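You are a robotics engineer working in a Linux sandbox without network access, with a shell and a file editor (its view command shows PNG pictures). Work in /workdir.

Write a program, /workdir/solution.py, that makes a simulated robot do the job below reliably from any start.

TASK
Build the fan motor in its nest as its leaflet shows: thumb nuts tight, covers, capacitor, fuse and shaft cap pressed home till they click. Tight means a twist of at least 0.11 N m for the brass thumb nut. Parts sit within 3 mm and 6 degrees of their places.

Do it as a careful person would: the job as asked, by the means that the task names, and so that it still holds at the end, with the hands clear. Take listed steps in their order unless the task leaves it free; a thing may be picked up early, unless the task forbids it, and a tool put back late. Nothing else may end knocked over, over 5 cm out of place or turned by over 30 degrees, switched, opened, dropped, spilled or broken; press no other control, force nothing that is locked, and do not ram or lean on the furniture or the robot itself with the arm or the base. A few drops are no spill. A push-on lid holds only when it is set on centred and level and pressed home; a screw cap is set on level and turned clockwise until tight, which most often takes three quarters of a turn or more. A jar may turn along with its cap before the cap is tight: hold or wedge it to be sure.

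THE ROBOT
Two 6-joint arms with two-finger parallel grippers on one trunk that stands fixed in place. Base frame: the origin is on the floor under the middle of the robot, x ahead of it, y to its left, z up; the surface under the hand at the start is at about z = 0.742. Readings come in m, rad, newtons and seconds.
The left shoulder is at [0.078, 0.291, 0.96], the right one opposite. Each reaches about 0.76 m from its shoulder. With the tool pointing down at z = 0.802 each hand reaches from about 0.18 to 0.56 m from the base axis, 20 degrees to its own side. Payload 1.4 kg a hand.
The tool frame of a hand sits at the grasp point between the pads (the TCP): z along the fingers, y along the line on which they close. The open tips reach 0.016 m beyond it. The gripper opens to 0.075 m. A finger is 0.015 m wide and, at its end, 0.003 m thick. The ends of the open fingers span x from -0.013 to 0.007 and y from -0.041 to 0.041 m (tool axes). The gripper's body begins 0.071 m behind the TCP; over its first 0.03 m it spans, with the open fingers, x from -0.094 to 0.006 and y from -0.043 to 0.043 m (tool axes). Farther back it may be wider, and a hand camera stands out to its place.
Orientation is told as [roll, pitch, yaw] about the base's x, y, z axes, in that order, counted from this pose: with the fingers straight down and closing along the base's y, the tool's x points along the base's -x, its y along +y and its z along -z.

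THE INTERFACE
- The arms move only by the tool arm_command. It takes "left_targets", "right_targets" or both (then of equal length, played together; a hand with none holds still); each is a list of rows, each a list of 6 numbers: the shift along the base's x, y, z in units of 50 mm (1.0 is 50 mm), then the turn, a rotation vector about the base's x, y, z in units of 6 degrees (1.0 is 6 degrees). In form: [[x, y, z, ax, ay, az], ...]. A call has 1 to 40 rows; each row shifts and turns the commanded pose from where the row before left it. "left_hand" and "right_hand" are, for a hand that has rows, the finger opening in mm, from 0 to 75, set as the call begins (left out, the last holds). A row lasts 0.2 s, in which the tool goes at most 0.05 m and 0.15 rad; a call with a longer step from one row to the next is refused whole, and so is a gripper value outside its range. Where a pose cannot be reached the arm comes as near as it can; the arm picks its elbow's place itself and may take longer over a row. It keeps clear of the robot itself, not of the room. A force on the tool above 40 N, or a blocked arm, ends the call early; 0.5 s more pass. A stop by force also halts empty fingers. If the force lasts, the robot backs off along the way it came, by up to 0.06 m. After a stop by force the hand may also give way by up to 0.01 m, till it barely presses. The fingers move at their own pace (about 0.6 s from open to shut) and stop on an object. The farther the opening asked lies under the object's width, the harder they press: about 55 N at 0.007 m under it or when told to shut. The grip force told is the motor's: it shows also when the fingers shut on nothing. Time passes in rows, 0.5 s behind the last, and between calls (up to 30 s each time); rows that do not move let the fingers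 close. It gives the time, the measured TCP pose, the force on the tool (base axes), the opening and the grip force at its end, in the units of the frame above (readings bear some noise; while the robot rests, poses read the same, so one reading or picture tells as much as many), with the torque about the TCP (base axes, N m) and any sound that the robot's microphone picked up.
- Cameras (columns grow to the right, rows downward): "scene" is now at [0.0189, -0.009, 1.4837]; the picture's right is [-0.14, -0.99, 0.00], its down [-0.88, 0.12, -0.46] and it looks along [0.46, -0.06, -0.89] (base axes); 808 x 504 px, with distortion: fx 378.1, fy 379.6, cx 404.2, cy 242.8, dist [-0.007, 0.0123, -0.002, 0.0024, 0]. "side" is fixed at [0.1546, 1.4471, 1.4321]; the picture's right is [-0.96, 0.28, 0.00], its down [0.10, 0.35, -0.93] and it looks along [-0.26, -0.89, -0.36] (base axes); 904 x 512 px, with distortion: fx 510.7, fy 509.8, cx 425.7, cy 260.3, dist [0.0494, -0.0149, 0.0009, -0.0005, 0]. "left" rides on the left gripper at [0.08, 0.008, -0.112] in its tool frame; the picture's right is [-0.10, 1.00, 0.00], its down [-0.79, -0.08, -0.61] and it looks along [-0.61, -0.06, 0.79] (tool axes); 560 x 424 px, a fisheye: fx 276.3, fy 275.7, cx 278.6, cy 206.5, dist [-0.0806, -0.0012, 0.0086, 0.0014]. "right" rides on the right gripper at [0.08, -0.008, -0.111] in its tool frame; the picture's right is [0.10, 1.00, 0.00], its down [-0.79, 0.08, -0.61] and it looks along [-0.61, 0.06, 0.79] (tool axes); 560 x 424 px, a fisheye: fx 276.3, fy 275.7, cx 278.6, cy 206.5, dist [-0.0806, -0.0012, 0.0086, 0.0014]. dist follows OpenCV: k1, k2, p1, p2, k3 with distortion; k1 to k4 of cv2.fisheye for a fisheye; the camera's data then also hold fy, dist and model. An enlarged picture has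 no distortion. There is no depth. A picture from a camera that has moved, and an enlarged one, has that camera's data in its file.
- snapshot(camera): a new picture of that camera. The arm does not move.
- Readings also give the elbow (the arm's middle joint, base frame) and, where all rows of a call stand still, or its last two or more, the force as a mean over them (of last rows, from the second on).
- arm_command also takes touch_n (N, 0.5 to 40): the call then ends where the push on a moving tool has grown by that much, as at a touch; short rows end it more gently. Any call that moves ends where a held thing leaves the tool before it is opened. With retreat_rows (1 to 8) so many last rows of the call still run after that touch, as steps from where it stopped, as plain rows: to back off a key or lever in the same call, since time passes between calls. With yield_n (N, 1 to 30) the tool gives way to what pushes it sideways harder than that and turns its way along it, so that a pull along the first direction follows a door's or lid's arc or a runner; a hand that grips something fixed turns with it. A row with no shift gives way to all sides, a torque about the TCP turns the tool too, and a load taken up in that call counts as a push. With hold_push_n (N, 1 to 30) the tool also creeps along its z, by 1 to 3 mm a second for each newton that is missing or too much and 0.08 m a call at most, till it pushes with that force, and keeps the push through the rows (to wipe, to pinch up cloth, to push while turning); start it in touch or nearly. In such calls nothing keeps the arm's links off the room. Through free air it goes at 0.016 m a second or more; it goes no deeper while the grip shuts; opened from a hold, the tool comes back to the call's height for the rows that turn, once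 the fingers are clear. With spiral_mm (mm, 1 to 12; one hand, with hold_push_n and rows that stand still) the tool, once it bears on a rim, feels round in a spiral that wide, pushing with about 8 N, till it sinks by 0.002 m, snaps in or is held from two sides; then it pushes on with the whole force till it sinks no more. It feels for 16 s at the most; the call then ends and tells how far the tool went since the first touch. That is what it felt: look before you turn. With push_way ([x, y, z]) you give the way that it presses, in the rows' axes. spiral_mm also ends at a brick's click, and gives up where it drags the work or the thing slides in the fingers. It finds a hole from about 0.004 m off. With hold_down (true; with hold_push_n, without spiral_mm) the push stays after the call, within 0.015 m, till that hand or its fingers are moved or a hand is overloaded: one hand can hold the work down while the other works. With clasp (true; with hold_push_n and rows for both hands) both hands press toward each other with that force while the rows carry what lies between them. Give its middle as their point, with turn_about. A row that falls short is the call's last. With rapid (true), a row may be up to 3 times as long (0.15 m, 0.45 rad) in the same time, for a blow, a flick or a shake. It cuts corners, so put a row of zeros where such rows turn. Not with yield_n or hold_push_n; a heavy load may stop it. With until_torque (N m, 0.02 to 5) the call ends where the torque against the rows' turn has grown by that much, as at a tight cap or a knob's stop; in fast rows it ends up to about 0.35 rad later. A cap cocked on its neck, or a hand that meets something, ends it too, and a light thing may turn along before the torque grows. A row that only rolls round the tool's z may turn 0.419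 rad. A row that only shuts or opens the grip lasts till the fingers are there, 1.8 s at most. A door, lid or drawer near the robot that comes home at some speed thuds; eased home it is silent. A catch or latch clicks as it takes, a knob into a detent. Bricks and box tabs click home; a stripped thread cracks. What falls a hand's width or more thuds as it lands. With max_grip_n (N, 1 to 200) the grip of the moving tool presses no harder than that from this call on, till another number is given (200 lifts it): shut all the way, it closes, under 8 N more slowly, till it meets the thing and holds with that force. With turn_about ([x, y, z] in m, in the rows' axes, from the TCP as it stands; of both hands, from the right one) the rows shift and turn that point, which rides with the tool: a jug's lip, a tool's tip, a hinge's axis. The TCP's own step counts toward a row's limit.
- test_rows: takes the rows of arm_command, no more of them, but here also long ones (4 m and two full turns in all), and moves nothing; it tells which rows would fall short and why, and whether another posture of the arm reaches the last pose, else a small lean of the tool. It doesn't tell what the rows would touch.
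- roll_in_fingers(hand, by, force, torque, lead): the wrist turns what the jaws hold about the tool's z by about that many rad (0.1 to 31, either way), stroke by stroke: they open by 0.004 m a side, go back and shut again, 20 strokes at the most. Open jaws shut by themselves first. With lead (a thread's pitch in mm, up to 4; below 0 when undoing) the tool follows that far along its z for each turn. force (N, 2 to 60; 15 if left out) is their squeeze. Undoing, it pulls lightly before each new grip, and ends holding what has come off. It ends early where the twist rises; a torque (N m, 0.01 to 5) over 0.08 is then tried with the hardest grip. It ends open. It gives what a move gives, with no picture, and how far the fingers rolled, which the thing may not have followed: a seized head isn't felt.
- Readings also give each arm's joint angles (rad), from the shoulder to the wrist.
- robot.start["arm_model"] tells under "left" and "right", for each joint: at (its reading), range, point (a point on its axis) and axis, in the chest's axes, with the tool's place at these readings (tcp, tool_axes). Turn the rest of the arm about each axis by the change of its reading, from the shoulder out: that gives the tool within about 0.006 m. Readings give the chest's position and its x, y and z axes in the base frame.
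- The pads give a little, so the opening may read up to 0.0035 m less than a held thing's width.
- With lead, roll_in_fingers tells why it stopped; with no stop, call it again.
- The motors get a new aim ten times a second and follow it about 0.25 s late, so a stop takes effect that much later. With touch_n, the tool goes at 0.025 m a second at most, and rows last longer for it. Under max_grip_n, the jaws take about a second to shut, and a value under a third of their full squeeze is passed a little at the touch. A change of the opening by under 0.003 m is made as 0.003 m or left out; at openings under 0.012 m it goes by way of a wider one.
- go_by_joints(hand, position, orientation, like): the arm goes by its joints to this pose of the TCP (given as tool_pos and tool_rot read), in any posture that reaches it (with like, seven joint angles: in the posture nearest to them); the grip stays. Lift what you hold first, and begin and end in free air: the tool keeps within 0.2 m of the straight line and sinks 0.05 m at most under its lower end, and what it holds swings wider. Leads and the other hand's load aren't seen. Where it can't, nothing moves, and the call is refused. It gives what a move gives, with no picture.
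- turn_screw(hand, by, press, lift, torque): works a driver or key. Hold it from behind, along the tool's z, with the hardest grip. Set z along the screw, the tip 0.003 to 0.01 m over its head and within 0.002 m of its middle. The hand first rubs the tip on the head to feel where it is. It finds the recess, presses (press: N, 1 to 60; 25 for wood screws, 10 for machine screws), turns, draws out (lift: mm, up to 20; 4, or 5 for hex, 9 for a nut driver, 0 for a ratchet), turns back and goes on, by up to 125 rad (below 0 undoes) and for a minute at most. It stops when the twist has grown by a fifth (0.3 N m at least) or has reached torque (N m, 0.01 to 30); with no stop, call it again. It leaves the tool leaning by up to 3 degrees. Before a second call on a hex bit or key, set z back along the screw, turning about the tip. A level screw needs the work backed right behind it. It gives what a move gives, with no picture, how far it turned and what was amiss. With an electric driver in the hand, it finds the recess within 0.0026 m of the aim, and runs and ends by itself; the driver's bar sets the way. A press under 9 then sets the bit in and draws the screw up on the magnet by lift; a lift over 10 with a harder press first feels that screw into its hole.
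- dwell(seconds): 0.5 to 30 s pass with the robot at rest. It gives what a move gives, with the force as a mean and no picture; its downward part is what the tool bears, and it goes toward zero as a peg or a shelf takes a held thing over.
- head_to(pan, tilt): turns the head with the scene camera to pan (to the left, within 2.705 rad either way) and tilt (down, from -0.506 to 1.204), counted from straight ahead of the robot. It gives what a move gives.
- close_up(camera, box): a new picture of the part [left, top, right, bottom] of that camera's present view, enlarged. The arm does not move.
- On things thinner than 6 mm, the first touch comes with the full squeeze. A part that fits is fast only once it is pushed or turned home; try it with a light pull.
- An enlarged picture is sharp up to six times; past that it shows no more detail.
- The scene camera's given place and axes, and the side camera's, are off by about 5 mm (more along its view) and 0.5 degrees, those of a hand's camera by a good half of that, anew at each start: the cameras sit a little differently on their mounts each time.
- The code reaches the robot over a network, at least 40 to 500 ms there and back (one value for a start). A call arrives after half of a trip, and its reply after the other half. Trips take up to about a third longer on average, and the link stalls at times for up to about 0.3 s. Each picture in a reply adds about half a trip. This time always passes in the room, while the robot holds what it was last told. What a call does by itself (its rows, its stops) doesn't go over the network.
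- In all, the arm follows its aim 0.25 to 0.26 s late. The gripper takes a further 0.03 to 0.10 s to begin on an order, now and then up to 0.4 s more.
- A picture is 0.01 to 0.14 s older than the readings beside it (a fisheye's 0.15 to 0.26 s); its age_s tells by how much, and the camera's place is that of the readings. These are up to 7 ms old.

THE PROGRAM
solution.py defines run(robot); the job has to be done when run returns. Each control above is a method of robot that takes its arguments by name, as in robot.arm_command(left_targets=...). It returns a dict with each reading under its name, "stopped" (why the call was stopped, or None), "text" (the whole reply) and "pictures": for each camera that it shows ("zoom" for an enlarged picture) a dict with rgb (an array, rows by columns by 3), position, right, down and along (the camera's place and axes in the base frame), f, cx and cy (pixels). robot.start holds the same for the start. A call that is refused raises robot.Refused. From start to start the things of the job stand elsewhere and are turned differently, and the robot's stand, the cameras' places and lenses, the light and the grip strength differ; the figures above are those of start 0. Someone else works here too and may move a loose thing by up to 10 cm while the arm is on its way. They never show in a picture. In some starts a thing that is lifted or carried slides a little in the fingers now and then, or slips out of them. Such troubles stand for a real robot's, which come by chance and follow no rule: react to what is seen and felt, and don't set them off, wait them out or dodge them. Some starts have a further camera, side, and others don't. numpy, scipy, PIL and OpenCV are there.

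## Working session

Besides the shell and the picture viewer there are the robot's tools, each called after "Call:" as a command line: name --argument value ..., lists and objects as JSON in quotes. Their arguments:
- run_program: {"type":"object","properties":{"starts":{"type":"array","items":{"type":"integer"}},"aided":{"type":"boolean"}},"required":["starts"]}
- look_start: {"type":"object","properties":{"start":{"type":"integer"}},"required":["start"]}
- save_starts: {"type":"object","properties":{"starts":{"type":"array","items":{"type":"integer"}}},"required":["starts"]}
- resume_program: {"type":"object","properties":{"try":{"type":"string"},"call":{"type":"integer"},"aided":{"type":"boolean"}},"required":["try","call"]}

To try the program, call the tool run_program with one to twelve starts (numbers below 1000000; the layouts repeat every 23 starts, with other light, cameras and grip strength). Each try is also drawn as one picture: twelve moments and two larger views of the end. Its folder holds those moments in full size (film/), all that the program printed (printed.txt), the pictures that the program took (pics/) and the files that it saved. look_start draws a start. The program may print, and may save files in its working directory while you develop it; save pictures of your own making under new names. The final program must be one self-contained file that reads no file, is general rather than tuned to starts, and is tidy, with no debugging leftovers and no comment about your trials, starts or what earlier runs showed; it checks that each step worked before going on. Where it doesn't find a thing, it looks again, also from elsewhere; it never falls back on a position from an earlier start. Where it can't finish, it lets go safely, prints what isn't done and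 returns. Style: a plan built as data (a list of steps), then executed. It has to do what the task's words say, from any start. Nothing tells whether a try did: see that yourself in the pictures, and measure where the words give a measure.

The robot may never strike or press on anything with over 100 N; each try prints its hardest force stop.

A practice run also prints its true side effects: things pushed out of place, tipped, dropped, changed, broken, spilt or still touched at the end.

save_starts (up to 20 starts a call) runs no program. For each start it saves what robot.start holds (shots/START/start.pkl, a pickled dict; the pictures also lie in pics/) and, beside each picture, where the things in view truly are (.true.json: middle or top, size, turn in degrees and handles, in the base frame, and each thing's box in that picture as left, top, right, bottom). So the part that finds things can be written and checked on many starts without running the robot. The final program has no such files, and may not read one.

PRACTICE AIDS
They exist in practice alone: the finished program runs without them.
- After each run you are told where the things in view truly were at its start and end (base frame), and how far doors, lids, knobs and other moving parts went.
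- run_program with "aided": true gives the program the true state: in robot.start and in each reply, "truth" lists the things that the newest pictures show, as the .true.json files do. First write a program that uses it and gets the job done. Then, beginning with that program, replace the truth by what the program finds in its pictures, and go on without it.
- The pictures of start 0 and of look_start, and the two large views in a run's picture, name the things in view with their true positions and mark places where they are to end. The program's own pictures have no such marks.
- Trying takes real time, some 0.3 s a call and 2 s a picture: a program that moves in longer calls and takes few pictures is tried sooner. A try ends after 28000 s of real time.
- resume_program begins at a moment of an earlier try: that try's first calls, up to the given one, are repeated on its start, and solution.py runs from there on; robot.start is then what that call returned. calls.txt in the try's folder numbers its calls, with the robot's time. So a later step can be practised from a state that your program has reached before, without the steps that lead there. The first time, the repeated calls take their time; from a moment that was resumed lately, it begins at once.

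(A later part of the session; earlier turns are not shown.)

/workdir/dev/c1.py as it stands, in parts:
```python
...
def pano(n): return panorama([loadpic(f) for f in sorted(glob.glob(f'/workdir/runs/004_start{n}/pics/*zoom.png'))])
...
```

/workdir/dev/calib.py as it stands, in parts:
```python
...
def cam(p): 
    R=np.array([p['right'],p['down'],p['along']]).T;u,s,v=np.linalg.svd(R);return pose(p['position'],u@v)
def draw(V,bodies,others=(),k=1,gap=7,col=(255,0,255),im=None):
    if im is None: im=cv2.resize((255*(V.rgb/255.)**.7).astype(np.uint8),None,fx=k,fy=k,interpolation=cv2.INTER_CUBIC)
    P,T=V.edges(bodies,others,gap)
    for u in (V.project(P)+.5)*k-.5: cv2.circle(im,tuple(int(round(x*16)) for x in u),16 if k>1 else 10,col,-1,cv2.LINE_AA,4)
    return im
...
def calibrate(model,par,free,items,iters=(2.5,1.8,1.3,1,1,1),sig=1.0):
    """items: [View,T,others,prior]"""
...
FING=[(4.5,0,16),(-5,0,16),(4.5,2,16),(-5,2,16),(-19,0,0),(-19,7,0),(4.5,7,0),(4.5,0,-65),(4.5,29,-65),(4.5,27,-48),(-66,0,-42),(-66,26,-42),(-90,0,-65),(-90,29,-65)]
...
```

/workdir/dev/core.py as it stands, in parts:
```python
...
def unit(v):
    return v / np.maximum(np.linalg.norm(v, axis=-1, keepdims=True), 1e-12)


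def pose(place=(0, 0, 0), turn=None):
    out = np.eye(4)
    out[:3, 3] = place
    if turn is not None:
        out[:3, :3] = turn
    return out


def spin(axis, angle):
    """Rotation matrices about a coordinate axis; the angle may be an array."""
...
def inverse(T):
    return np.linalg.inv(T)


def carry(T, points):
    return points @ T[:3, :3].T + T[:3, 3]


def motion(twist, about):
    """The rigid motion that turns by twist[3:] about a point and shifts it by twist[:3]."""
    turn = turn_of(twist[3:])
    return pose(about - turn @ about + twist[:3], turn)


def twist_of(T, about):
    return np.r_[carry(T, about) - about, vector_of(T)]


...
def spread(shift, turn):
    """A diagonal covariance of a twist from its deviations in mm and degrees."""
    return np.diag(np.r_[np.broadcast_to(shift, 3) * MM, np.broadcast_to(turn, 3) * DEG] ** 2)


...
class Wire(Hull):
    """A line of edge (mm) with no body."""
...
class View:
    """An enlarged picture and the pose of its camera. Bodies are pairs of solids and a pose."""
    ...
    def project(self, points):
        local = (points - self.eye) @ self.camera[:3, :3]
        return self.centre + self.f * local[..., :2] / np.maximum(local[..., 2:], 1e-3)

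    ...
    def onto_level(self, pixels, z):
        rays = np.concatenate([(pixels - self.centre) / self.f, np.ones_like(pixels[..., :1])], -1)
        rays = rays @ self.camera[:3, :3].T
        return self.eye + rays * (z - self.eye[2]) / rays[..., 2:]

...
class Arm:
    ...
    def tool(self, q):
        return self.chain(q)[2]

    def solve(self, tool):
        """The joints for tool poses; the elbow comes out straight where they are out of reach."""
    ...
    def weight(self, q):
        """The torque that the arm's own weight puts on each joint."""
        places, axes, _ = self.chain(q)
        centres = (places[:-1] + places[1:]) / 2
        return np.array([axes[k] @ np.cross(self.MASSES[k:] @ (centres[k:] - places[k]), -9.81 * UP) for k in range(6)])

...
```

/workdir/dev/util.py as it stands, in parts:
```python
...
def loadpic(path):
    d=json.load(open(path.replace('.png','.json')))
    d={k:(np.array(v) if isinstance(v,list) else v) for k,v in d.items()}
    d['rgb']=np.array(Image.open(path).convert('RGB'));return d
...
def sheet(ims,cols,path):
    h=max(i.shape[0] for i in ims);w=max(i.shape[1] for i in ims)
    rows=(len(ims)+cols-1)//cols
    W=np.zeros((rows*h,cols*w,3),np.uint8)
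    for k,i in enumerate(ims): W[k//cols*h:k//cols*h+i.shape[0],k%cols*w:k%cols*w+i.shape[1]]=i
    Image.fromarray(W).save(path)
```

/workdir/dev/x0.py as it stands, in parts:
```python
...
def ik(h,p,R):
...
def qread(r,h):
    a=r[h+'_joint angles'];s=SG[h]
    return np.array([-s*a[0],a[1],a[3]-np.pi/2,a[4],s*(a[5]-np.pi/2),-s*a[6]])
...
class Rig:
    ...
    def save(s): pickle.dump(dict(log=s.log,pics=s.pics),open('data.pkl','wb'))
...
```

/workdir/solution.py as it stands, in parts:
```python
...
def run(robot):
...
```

```bash
cd /workdir && cat > dev/e3.py <<'E'
from c1 import *
from scipy.optimize import least_squares
out=pickle.load(open('/workdir/dev/e2.pkl','rb'));st=pickle.load(open('/workdir/shots/0/start.pkl','rb'))
A={h:Arm(type('r',(),dict(start=st)),h) for h in('left','right')}
for n in(1,11,12,19):
  hs=[h for h in A if (n,h) in out];N=out[n,hs[0]][0]['N']
  for mode in('off','off+comp','off+comp+lash'):
    def pred(x,k,h,r):
        a=A[h];y=x[6+24*k:30+24*k];q=r['q']+y[:6]+y[6:12]*a.weight(r['q'])+y[18:24]*np.clip((r['aim']-r['q'])/np.abs(a.FRICTION)/.6,-1,1)
        return motion(x[:6],N[:3,3])@a.tool(q)@motion(y[12:18],r['M'][:3,3])
    c=mode.count('+')
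    sg=np.r_[[.008,.008,.001,.001,.001,.015],np.tile(np.r_[[.05]*6,np.array([.003,.003,.003,.02,.02,.02])*(1 if c else 1e-4),[.003]*3,[.005]*3,[.01 if c>1 else 1e-7]*6],len(hs))]
    def res(z,raw=False):
        x=z*sg;E=np.array([twist_of(r['tool']@inverse(pred(x,k,h,r)),r['tool'][:3,3]) for k,h in enumerate(hs) for r in out[n,h]])
        return E if raw else np.r_[(E/np.r_[[3e-4]*3,[2e-3]*3]).ravel(),z]
    z=least_squares(res,np.zeros(len(sg)),max_nfev=6).x;x=z*sg;E=res(z,True)
    print(n,mode,'rms mm',(E[:,:3].std(0)*1e3).round(2),'deg',(E[:,3:].std(0)/DEG).round(2),'stand',(x[:6]*1e3).round(1))
    if c==2:
      for k,h in enumerate(hs):
        y=x[6+24*k:30+24*k]*1e3;print('    ',h,'off',y[:6].round(),'comp',y[6:12].round(1),'mount',y[12:18].round(1),'lash',y[18:].round(1))
print(np.array([A['right'].weight(r['q']) for r in out[12,'right']]).round(2)[:4])
E
python dev/e3.py; python - <<'E'
import sys;sys.path.insert(0,'/workdir/dev')
from x0 import *
D=pickle.load(open('/workdir/runs/005_start0/data.pkl','rb'))
for j in range(6):
    L=[l for l in D['log'] if isinstance(l['tag'],tuple) and l['tag'][:2]==('f',j)]
    c=np.array([ik(l['h'],*l['cmd'])[j] for l in L]);q=np.array([qread(l['r'],l['h'])[j] for l in L]);print(j,((c-c[0])*1e3).round(),((q-c[0])*1e3).round())
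E
```

```text
1 off rms mm [0.43 0.68 0.86] deg [0.13 0.17 0.11] stand [-10.3  -1.8   0.3  -1.8  -0.2   1.2]
1 off+comp rms mm [0.39 0.68 0.84] deg [0.09 0.16 0.12] stand [-10.6  -1.7   0.5  -1.8  -0.1   1.1]
1 off+comp+lash rms mm [0.37 0.32 0.78] deg [0.1  0.17 0.09] stand [-10.2  -1.1   0.4  -1.8  -0.1   0. ]
     right off [-15.  -3.  -2. -73.  24. -94.] comp [  0.   -0.3   5.9 -10.5 -21.3   0.3] mount [ 2.3  2.6 -8.9 -0.2 -2.4 -1.9] lash [-2.6 -1.2 -0.5  0.1 -2.1  0.1]
11 off rms mm [0.54 0.8  1.21] deg [0.16 0.16 0.11] stand [-12.3  -2.4   2.5  -3.   -5.5  -7.8]
11 off+comp rms mm [0.5  0.78 1.16] deg [0.16 0.18 0.11] stand [-9.  -0.2  1.9 -2.6 -5.6  0.3]
11 off+comp+lash rms mm [0.36 0.57 1.16] deg [0.18 0.17 0.09] stand [-10.   -1.6   1.5  -2.7  -5.5  -5.4]
     left off [  8.  -4.  17. -14.   2.  -3.] comp [  0.    1.3  -3.9  13.1 -24.2  -1.3] mount [-2.9 -0.6 -2.3 -1.  -6.3  0.1] lash [-1.9  1.1  0.2 -0.9 -2.6  0.8]
     right off [-13.   8.  15.  16.  29. -15.] comp [  0.    2.3 -10.5  21.3  14.4  -0.2] mount [-2.4 -3.4 -4.   0.2  4.5  1.1] lash [-1.7 -0.  -1.  -1.1 -2.5  0.7]
12 off rms mm [1.2  1.46 1.18] deg [0.13 0.21 0.16] stand [ -4.2  -9.3   0.3   3.2  -0.9 -25.1]
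12 off+comp rms mm [1.23 1.37 1.12] deg [0.16 0.18 0.16] stand [  0.5 -10.4  -0.1   2.7  -1.1 -26.3]
12 off+comp+lash rms mm [1.14 1.23 1.07] deg [0.16 0.18 0.14] stand [  1.4 -10.5  -1.    2.3  -1.  -29. ]
     left off [ 53. -12. -90. 157.   4. -24.] comp [-0.   4.   2.9 33.3 -2.2  1.3] mount [-8.7 -0.7 14.4 11.6  1.  -0.2] lash [-2.1 -1.1 -0.  -0.7 -2.5 -1.4]
     right off [ 35. -24. -22. -25. -14.  -5.] comp [ 0.   2.5 -0.1 24.2 20.5  0.3] mount [-2.9  0.   1.3 12.7  5.7  0. ] lash [-2.  -0.1 -1.3 -2.  -3.1  2.1]
19 off rms mm [0.61 0.69 1.38] deg [0.08 0.17 0.11] stand [-9.7  2.7  1.3 -0.3 -2.5 26. ]
19 off+comp rms mm [0.56 0.71 1.27] deg [0.08 0.14 0.11] stand [-7.4  2.1  1.   0.2 -2.7 26.2]
19 off+comp+lash rms mm [0.35 0.46 1.1 ] deg [0.08 0.17 0.07] stand [-6.5  3.1  0.4  0.6 -2.3 25.1]
     left off [ -9. -35. -64. -56. -47. -35.] comp [  0.    2.3  15.9 -18.9   8.6  -0.7] mount [-2.2  0.3 -0.5  5.7  8.6 -0.5] lash [-2.6 -1.1 -2.2  0.5 -1.   0.5]
     right off [-42.  33. -32.  79.  25. -91.] comp [-0.  -0.5  0.  28.4 -6.3  0.7] mount [-4.3 -1.7  1.6  1.7  1.8 -0.2] lash [-1.9 -1.1 -2.9 -1.2 -2.  -0.4]
[[ 0.   10.07  5.33  0.02  0.08 -0.  ]
 [ 0.    9.45  5.34  0.04  0.07  0.  ]
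 [ 0.    9.37  5.37  0.08  0.07  0.  ]
 [ 0.    9.49  5.28 -0.01  0.07 -0.  ]]
0 [  0.  10.  20.  30.  20.  10.   0. -10. -20. -30. -10.] [ -3.   4.  16.  28.  23.  16.   7.  -3. -14. -23. -14.]
1 [  0.  10.  20.  30.  20.  10.   0. -10. -20. -30. -10.] [  3.   3.   3.  17.  17.  16.  14.   7.  -5. -14. -12.]
2 [  0.  10.  20.  30.  20.  10.   0. -10. -20. -30. -10.] [ -8.   6.  13.  29.  27.  20.  12.   3. -20. -22. -22.]
3 [  0.  10.  20.  30.  20.  10.   0. -10. -20. -30. -10.] [ -2.  -2.   9.  19.  16.  16.   5.  -2.  -9. -12. -12.]
4 [  0.  10.  20.  30.  20.  10.   0. -10. -20. -30. -10.] [ -9.   1.   8.  17.  15.  13.   8.   1. -11. -22. -13.]
5 [  0.  10.  20.  30.  20.  10.   0. -10. -20. -30. -10.] [ -6.   3.  13.  20.  20.  15.   5.  -6. -18. -18. -16.]
```

```bash
cd /workdir && cat > dev/e4.py <<'E'
from c1 import *
from scipy.optimize import least_squares
out=pickle.load(open('/workdir/dev/e2.pkl','rb'));st=pickle.load(open('/workdir/shots/0/start.pkl','rb'))
A={h:Arm(type('r',(),dict(start=st)),h) for h in('left','right')}
D=[]
for (n,h),R in out.items():
    a=A[h];E={r['tag']:a.solve(r['tool'])-r['q'] for r in R};P={r['tag']:(r['tool']-a.tool(r['q']))[:3,3] for r in R}
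    for i in(1,5):
        if ('from',i,1) in E:D.append(np.r_[E['from',i,1]-E['shaken',i],E['from',i,-1]-E['shaken',i],P['from',i,1]-P['shaken',i],P['from',i,-1]-P['shaken',i]]*1e3)
D=np.array(D);print(D.mean(0).round(1));print(D.std(0).round(1))
for (n,h),R in out.items():
    a=A[h];R=[r for r in R if r['tag'][0]=='shaken']
    for mode in('off','off+base','off+links'):
        def pred(x,r):
            q=r['q']+x[:6];T=pose(a.base)
            for k,(ax,l) in enumerate(a.LINKS):
                T=T@motion(x[6+6*k:12+6*k],np.zeros(3))@pose((0,0,0),spin(ax,q[k]))@pose(l)
            return T@pose((0,0,0),a.TOOL)@motion(x[42:48],r['M'][:3,3])
        sg=np.r_[[.06]*6,[.008,.008,.001,.001,.001,.015] if mode=='off' else [.01,.01,.01,.03,.03,.03],np.tile([.002]*3+[.02]*3,5)*(1 if mode=='off+links' else 1e-4),[.003]*3,[.005]*3]
        def res(z,raw=False):
            E=np.array([twist_of(r['tool']@inverse(pred(z*sg,r)),r['tool'][:3,3]) for r in R])
            return E if raw else np.r_[(E/np.r_[[3e-4]*3,[2e-3]*3]).ravel(),z]
        z=least_squares(res,np.zeros(len(sg)),max_nfev=5).x;E=res(z,True)
        print(n,h,mode,(E[:,:3].std(0)*1e3).round(2),(E[:,3:].std(0)/DEG).round(2),'chi',(z**2).sum().round(1),end=' | ')
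    print()
    if n==12:print((E*1e3).round(1)[:,2],np.array([(r['aim']-r['q'])[1:4] for r in R]).T*1e3)
E
python dev/e4.py
```

```text
[ 3.4  2.1 -6.1  4.4  0.6  1.  -2.4 -0.1  2.  -1.7 -1.6  0.   0.3  1.3  0.7 -0.2 -1.  -0.4]
[ 1.7  4.6 10.1  7.9  1.4  1.8  1.3  4.1  8.3  6.   1.4  1.3  0.8  0.6  0.7  0.7  0.4  0.4]
1 right off [0.45 0.3  0.87] [0.12 0.19 0.1 ] chi 13.9 | 1 right off+base [0.44 0.29 0.81] [0.09 0.2  0.1 ] chi 13.3 | 1 right off+links [0.32 0.27 0.56] [0.08 0.19 0.07] chi 23.6 | 
11 left off [0.34 0.48 1.26] [0.18 0.17 0.1 ] chi 11.0 | 11 left off+base [0.32 0.51 1.2 ] [0.18 0.17 0.11] chi 5.7 | 11 left off+links [0.34 0.34 1.15] [0.17 0.18 0.09] chi 11.5 | 
11 right off [0.38 0.38 1.35] [0.14 0.16 0.09] chi 41.7 | 11 right off+base [0.35 0.41 0.67] [0.13 0.16 0.07] chi 6.9 | 11 right off+links [0.27 0.26 0.65] [0.15 0.15 0.05] chi 8.9 | 
12 left off [1.83 2.01 1.47] [0.17 0.25 0.16] chi 35.4 | 12 left off+base [1.77 1.97 1.42] [0.16 0.28 0.14] chi 42.6 | 12 left off+links [1.15 0.5  1.35] [0.12 0.21 0.09] chi 79.9 | 
[-1.2 -0.3  2.1 -1.4 -1.   0.9  1.1  2.1 -1. ] [[ -4.6761  -3.297   -0.0063  -6.3139   0.3078  -1.3434  -3.1262  -6.6045  10.4569]
 [-18.2501   8.3219 -16.734  -10.742   -6.5072  -2.0803 -10.1802  -9.9685 -12.7743]
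 [ 10.7304  -5.3025  12.0508   7.9656   1.9974  -0.0389   5.7931   7.3557   7.7669]]
12 right off [0.19 0.55 0.86] [0.07 0.23 0.13] chi 15.9 | 12 right off+base [0.19 0.54 0.8 ] [0.07 0.23 0.13] chi 12.1 | 12 right off+links [0.16 0.49 0.79] [0.08 0.23 0.1 ] chi 12.1 | 
[-0.5  0.   0.2 -0.  -0.1  0.4  1.7 -0.3 -1.5] [[ -9.5551  -2.9984  -1.7902   0.0669   7.1101  -0.9107  -3.0771  -0.1003   4.7605]
 [ -0.9278   2.6251 -10.5545   0.4151  -7.278   -4.7161   4.3587  -0.33   -19.9387]
 [  3.7804  -3.9135  10.5542  -1.5678   2.2268   4.1217  -3.6397  -4.1567  11.4947]]
19 left off [0.23 0.49 1.9 ] [0.08 0.24 0.07] chi 8.7 | 19 left off+base [0.24 0.46 1.88] [0.11 0.22 0.07] chi 10.1 | 19 left off+links [0.25 0.29 1.29] [0.08 0.19 0.1 ] chi 56.7 | 
19 right off [0.3  0.28 0.77] [0.11 0.08 0.08] chi 16.4 | 19 right off+base [0.29 0.25 0.49] [0.1  0.05 0.09] chi 12.8 | 19 right off+links [0.28 0.23 0.49] [0.1  0.05 0.06] chi 11.9 | 
```

```bash
cd /workdir && cat > dev/e5.py <<'E'
from c1 import *
out=pickle.load(open('/workdir/dev/e2.pkl','rb'))
for n in(1,11,12,19):
    D=pickle.load(open(f'/workdir/runs/009_start{n}/data.pkl','rb'))
    for h in('left','right'):
        P=[p for p in D['pics'] if p['h']==h and p['tag']!='fingers']
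        if not P:continue
        a=Arm(type('r',(),dict(start=P[0]['r'])),h)
        M=np.array([(inverse(a.tool(p['q']))@cam(p))[:3,3] for p in P]);m=M.mean(0)
        d=np.array([p['position']-carry(a.tool(p['q']),m) for p in P])*1e3
        from x0 import qread
        dj=np.array([a.tool(qread(p['r'],h))[:3,3]-a.tool(p['q'])[:3,3] for p in P])*1e3
        dc=np.array([p['position']-carry(a.tool(qread(p['r'],h)),m) for p in P])*1e3
        print(n,h,(m*1e3).round(2),'cam-tool',d.std(0).round(2),'joints-tool',dj.std(0).round(2),'cam-joints',dc.std(0).round(2),'age',np.round(np.mean([p['age_s'] for p in P]),2))
E
python dev/e5.py; sed -n 1,12p runs/009_start12/calls.txt | cut -c1-200
```

```text
1 right [  79.85   -8.32 -111.86] cam-tool [0.26 0.22 0.17] joints-tool [0.26 0.29 0.25] cam-joints [0.28 0.28 0.21] age 0.21
11 left [  80.51    7.73 -111.18] cam-tool [0.23 0.26 0.2 ] joints-tool [0.21 0.22 0.31] cam-joints [0.24 0.23 0.34] age 0.22
11 right [  79.47   -8.41 -111.85] cam-tool [0.21 0.28 0.18] joints-tool [0.3  0.29 0.25] cam-joints [0.23 0.36 0.27] age 0.19
12 left [  79.85    8.01 -111.18] cam-tool [0.22 0.27 0.15] joints-tool [0.23 0.26 0.34] cam-joints [0.24 0.19 0.27] age 0.19
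12 right [  80.58   -7.49 -111.97] cam-tool [0.17 0.22 0.21] joints-tool [0.3  0.33 0.28] cam-joints [0.26 0.32 0.28] age 0.24
19 left [  80.04    7.38 -111.28] cam-tool [0.31 0.2  0.18] joints-tool [0.26 0.27 0.24] cam-joints [0.29 0.36 0.24] age 0.18
19 right [  79.5    -7.47 -111.73] cam-tool [0.26 0.17 0.09] joints-tool [0.22 0.19 0.38] cam-joints [0.28 0.27 0.34] age 0.25
1 6.5 s arm_command
2 6.8 s close_up
3 12.2 s arm_command
4 12.5 s close_up
5 12.9 s close_up
6 13.3 s close_up
7 13.7 s close_up
8 14.0 s close_up
9 27.5 s arm_command
10 27.7 s close_up
11 31.6 s arm_command
12 31.9 s close_up
```

```bash
cd /workdir
cat > dev/f1.py <<'E'
from c1 import *
ims=[];P=[]
for n in(1,11,12,19):
    D=pickle.load(open(f'/workdir/runs/009_start{n}/data.pkl','rb'));P+=[p for p in D['pics'] if p['tag']=='fingers']
if __name__=='__main__':
  for p in P[:2]:
    V=View(p,inverse(tool(p,p['h']))@cam(p));im=cv2.resize((255*(p['rgb']/255.)**.6).astype(np.uint8),None,fx=1.5,fy=1.5)
    for s in(1,-1):
        for x,y,z in FING:
            u=V.project(np.array([x,s*(y+37.5),z])*MM)*1.5;cv2.circle(im,tuple(u.astype(int)),3,(255,0,255),-1)
    ims.append(im)
  sheet(ims,2,'/workdir/pics/a.png');print(P[0]['f'],P[0]['cx'],P[0]['cy'])
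E
python dev/f1.py
```

```text
742.5 278.5 190.9
```

View /workdir/pics/a.png

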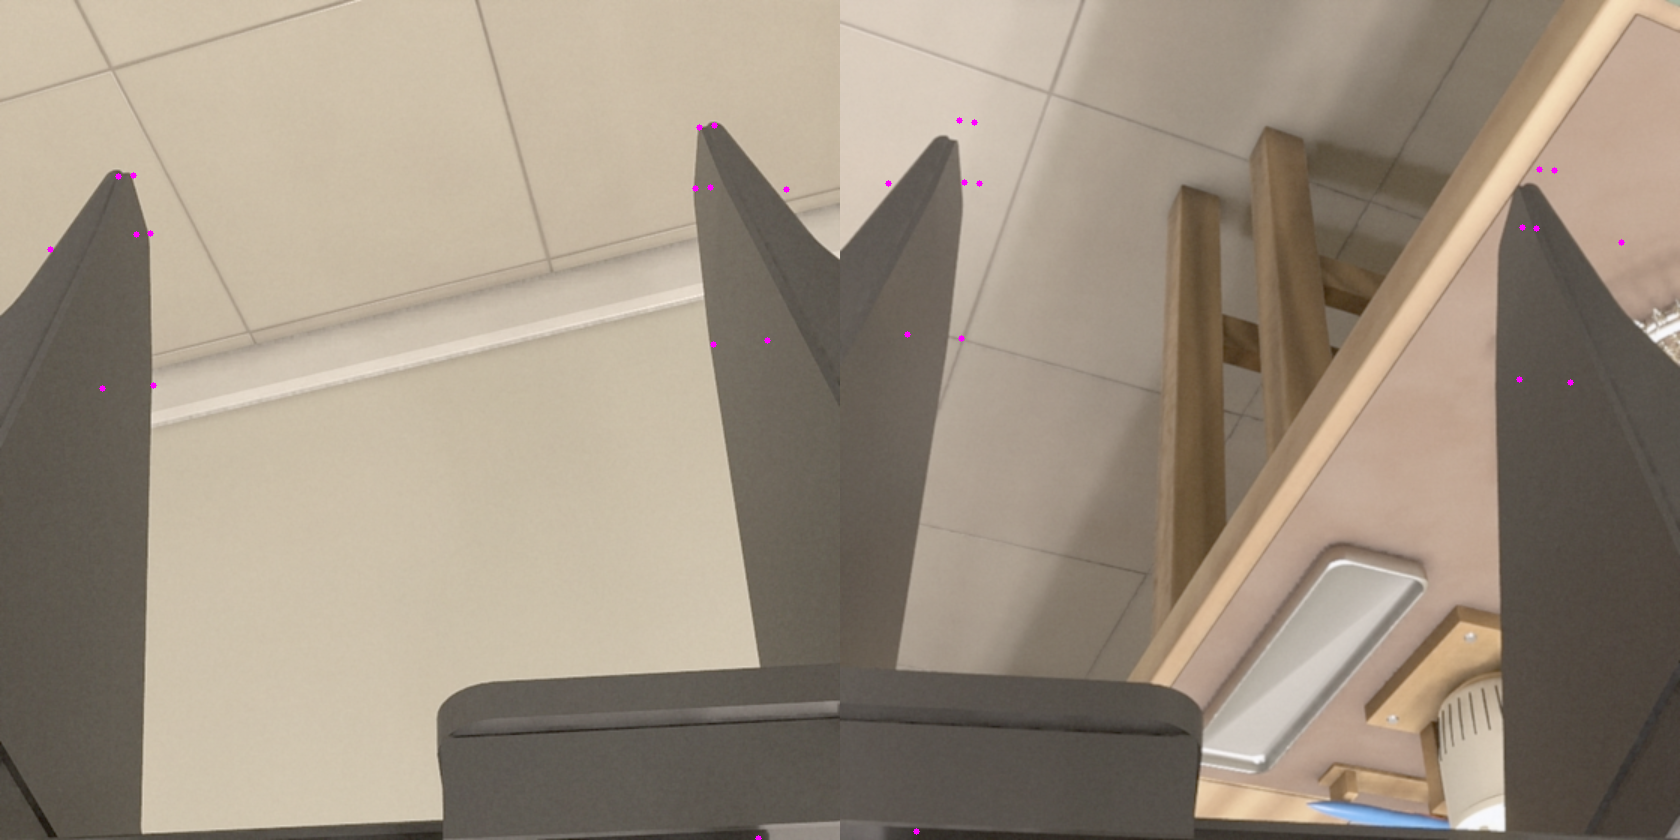

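```bash
cd /workdir && cat > dev/f2.py <<'E'
from f1 import *
def fing(p):
    g=type('o',(),p);S=[]
    for s in(1,-1):
        S+=[Wire([(x,s*37.5,z) for x,z in((g.t0,16),(g.t1,16),(g.x0,8),(g.x1,0),(g.x2,-20),(g.x3,-40))]),Wire([(4.5,s*(37.5+y),z) for y,z in((g.y0,16),(g.y1,8),(g.y2,0))]),Wire([(4.5,s*(37.5+y),g.zt) for y in(0.3,2.7)])]
    return S
par=dict(t0=3,t1=-5,x0=-12,x1=-19,x2=-39,x3=-60,y0=3,y1=5.5,y2=8.5,zt=16)
S=fing(par);items=[]
for p in P:
    V=View(p,inverse(tool(p,p['h']))@cam(p));pr=spread(3,.3)
    f=V.fit([(S,np.eye(4))],[],np.zeros(3),pr,.01);items.append([V,f.motion,[],pr])
for it in range(3):
    par=calibrate(fing,par,[k for k in par if k not in('t0',)],items,iters=(3,2,1.5,1,1),sig=2)
S=fing(par);E=[]
for V,T,_,pr in items:
    f=V.fit([(S,np.eye(4))],[],np.zeros(3),pr,.01);E.append(twist_of(f.motion,np.zeros(3))*1e3);print(E[-1].round(1),round(f.support,2),(np.sqrt(np.diag(np.linalg.inv(f.gain+np.linalg.inv(pr))))*1e3).round(2))
print(np.mean(E,0),np.std(E,0))
sheet([draw(V,[(S,T)],(),2,gap=12)[80:700] for V,T,_,_ in items[2:3]],2,'/workdir/pics/a.png')
E
python dev/f2.py | tail -12
```

```text
support [0.92 0.9  0.92 0.91 0.92 0.89 0.92 0.91]
t1=-7.83(0.25) x0=-15.56(0.22) x1=-22.31(0.20) x2=-35.34(0.20) x3=-48.69(0.21) y0=1.39(0.19) y1=2.97(0.16) y2=4.19(0.15) zt=13.46(0.34)
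support [0.91 0.9  0.91 0.9  0.92 0.89 0.92 0.91]
[ 2.5 -0.2 -0.3  4.6 -8.2  3.6] 0.91 [0.08 0.11 0.17 3.05 3.54 3.41]
[ -0.8  -2.6   0.2  -1.2 -12.1  -1.4] 0.9 [0.08 0.11 0.17 3.06 3.66 3.41]
[ 5.4  1.  -0.3  4.2 -7.   2.4] 0.91 [0.07 0.11 0.17 3.02 3.48 3.34]
[  4.8   2.9  -0.4 -11.2  -8.2   2.4] 0.9 [0.08 0.11 0.17 3.04 3.56 3.35]
[ 2.  -2.6  1.7 -0.4  0.4 -1.1] 0.51 [0.12 0.14 0.32 3.47 4.69 3.89]
[  5.5   0.2  -2.1 -11.   -7.9   3. ] 0.88 [0.07 0.11 0.17 3.05 3.55 3.34]
[  4.3   1.   -5.    7.4 -13.1  -3.7] 0.92 [0.07 0.11 0.16 2.99 3.4  3.38]
[ 3.9  1.4  2.5 -1.9  0.1  2.2] 0.49 [0.14 0.14 0.31 3.44 4.53 3.79]
[ 3.4402  0.1192 -0.4446 -1.2013 -6.9885  0.9083] [2.0025 1.8007 2.1544 6.4595 4.636  2.4595]
```

View /workdir/pics/a.png

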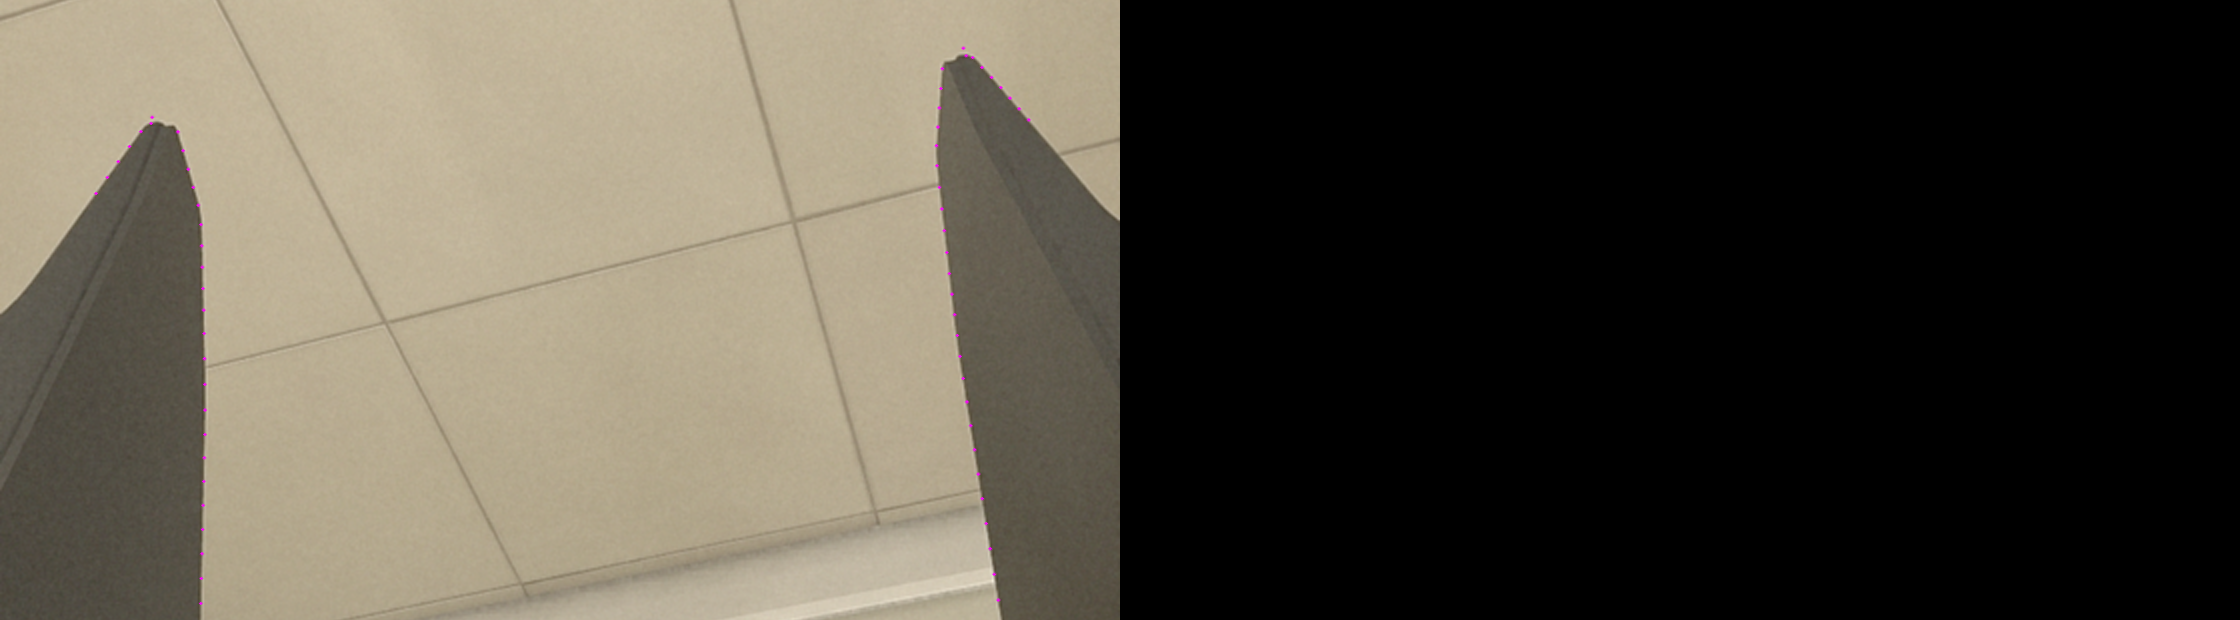

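```bash
cd /workdir && cat > dev/g1.py <<'E'
from c1 import *
p=loadpic('/workdir/runs/004_start3/pics/003_scene.png');V=View(p,cam(p))
px=lambda u,v:np.array([u-600+100.,v])
for z in(.84,.862,.88):print('plate',z,V.onto_level(px(645,380),z),V.onto_level(px(1138,343),z))
a,b=V.onto_level(px(858,182),.742),V.onto_level(px(1008,172),.742);print('foot',a,b,np.linalg.norm(a-b))
for foot,uv in((a,px(845,61)),(b,px(1020,51))):
    r=V.onto_level(uv,.742)-V.eye;d=unit(b-a);print('top',V.eye+r*((foot-V.eye)@d)/(r@d))
print('second foot',V.onto_level(px(1020,141),.742),V.onto_level(px(1150,134),.742))
print('mat corners',[V.onto_level(px(*c),.742)[:2].round(3) for c in((795,333),(1020,320),(810,112))])
s=loadpic('/workdir/shots/0/pics/000_side.png');Image.fromarray(s['rgb'][60:420,150:750]).resize((1200,720)).save('/workdir/pics/a.png')
W=View(s,cam(s));print([(z,(W.project(np.array([.135,.37,z]))-[150,60])*2) for z in(.862,.84)])
E
python dev/g1.py
```

```text
plate 0.84 [0.1738 0.4364 0.84  ] [ 0.1673 -0.4491  0.84  ]
plate 0.862 [0.1687 0.4214 0.862 ] [ 0.1624 -0.4341  0.862 ]
plate 0.88 [0.1645 0.4091 0.88  ] [ 0.1584 -0.4217  0.88  ]
foot [0.6843 0.0702 0.742 ] [ 0.6874 -0.3544  0.742 ] 0.42464756740800386
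top [0.8475 0.0715 0.993 ]
top [ 0.8396 -0.3533  1.0023]
second foot [ 0.8076 -0.4197  0.742 ] [ 0.8057 -0.8249  0.742 ]
mat corners [array([0.269, 0.21 ]), array([ 0.259, -0.279]), array([0.992, 0.221])]
[(0.862, array([306.0417, 532.7436])), (0.84, array([307.7029, 549.525 ]))]
```

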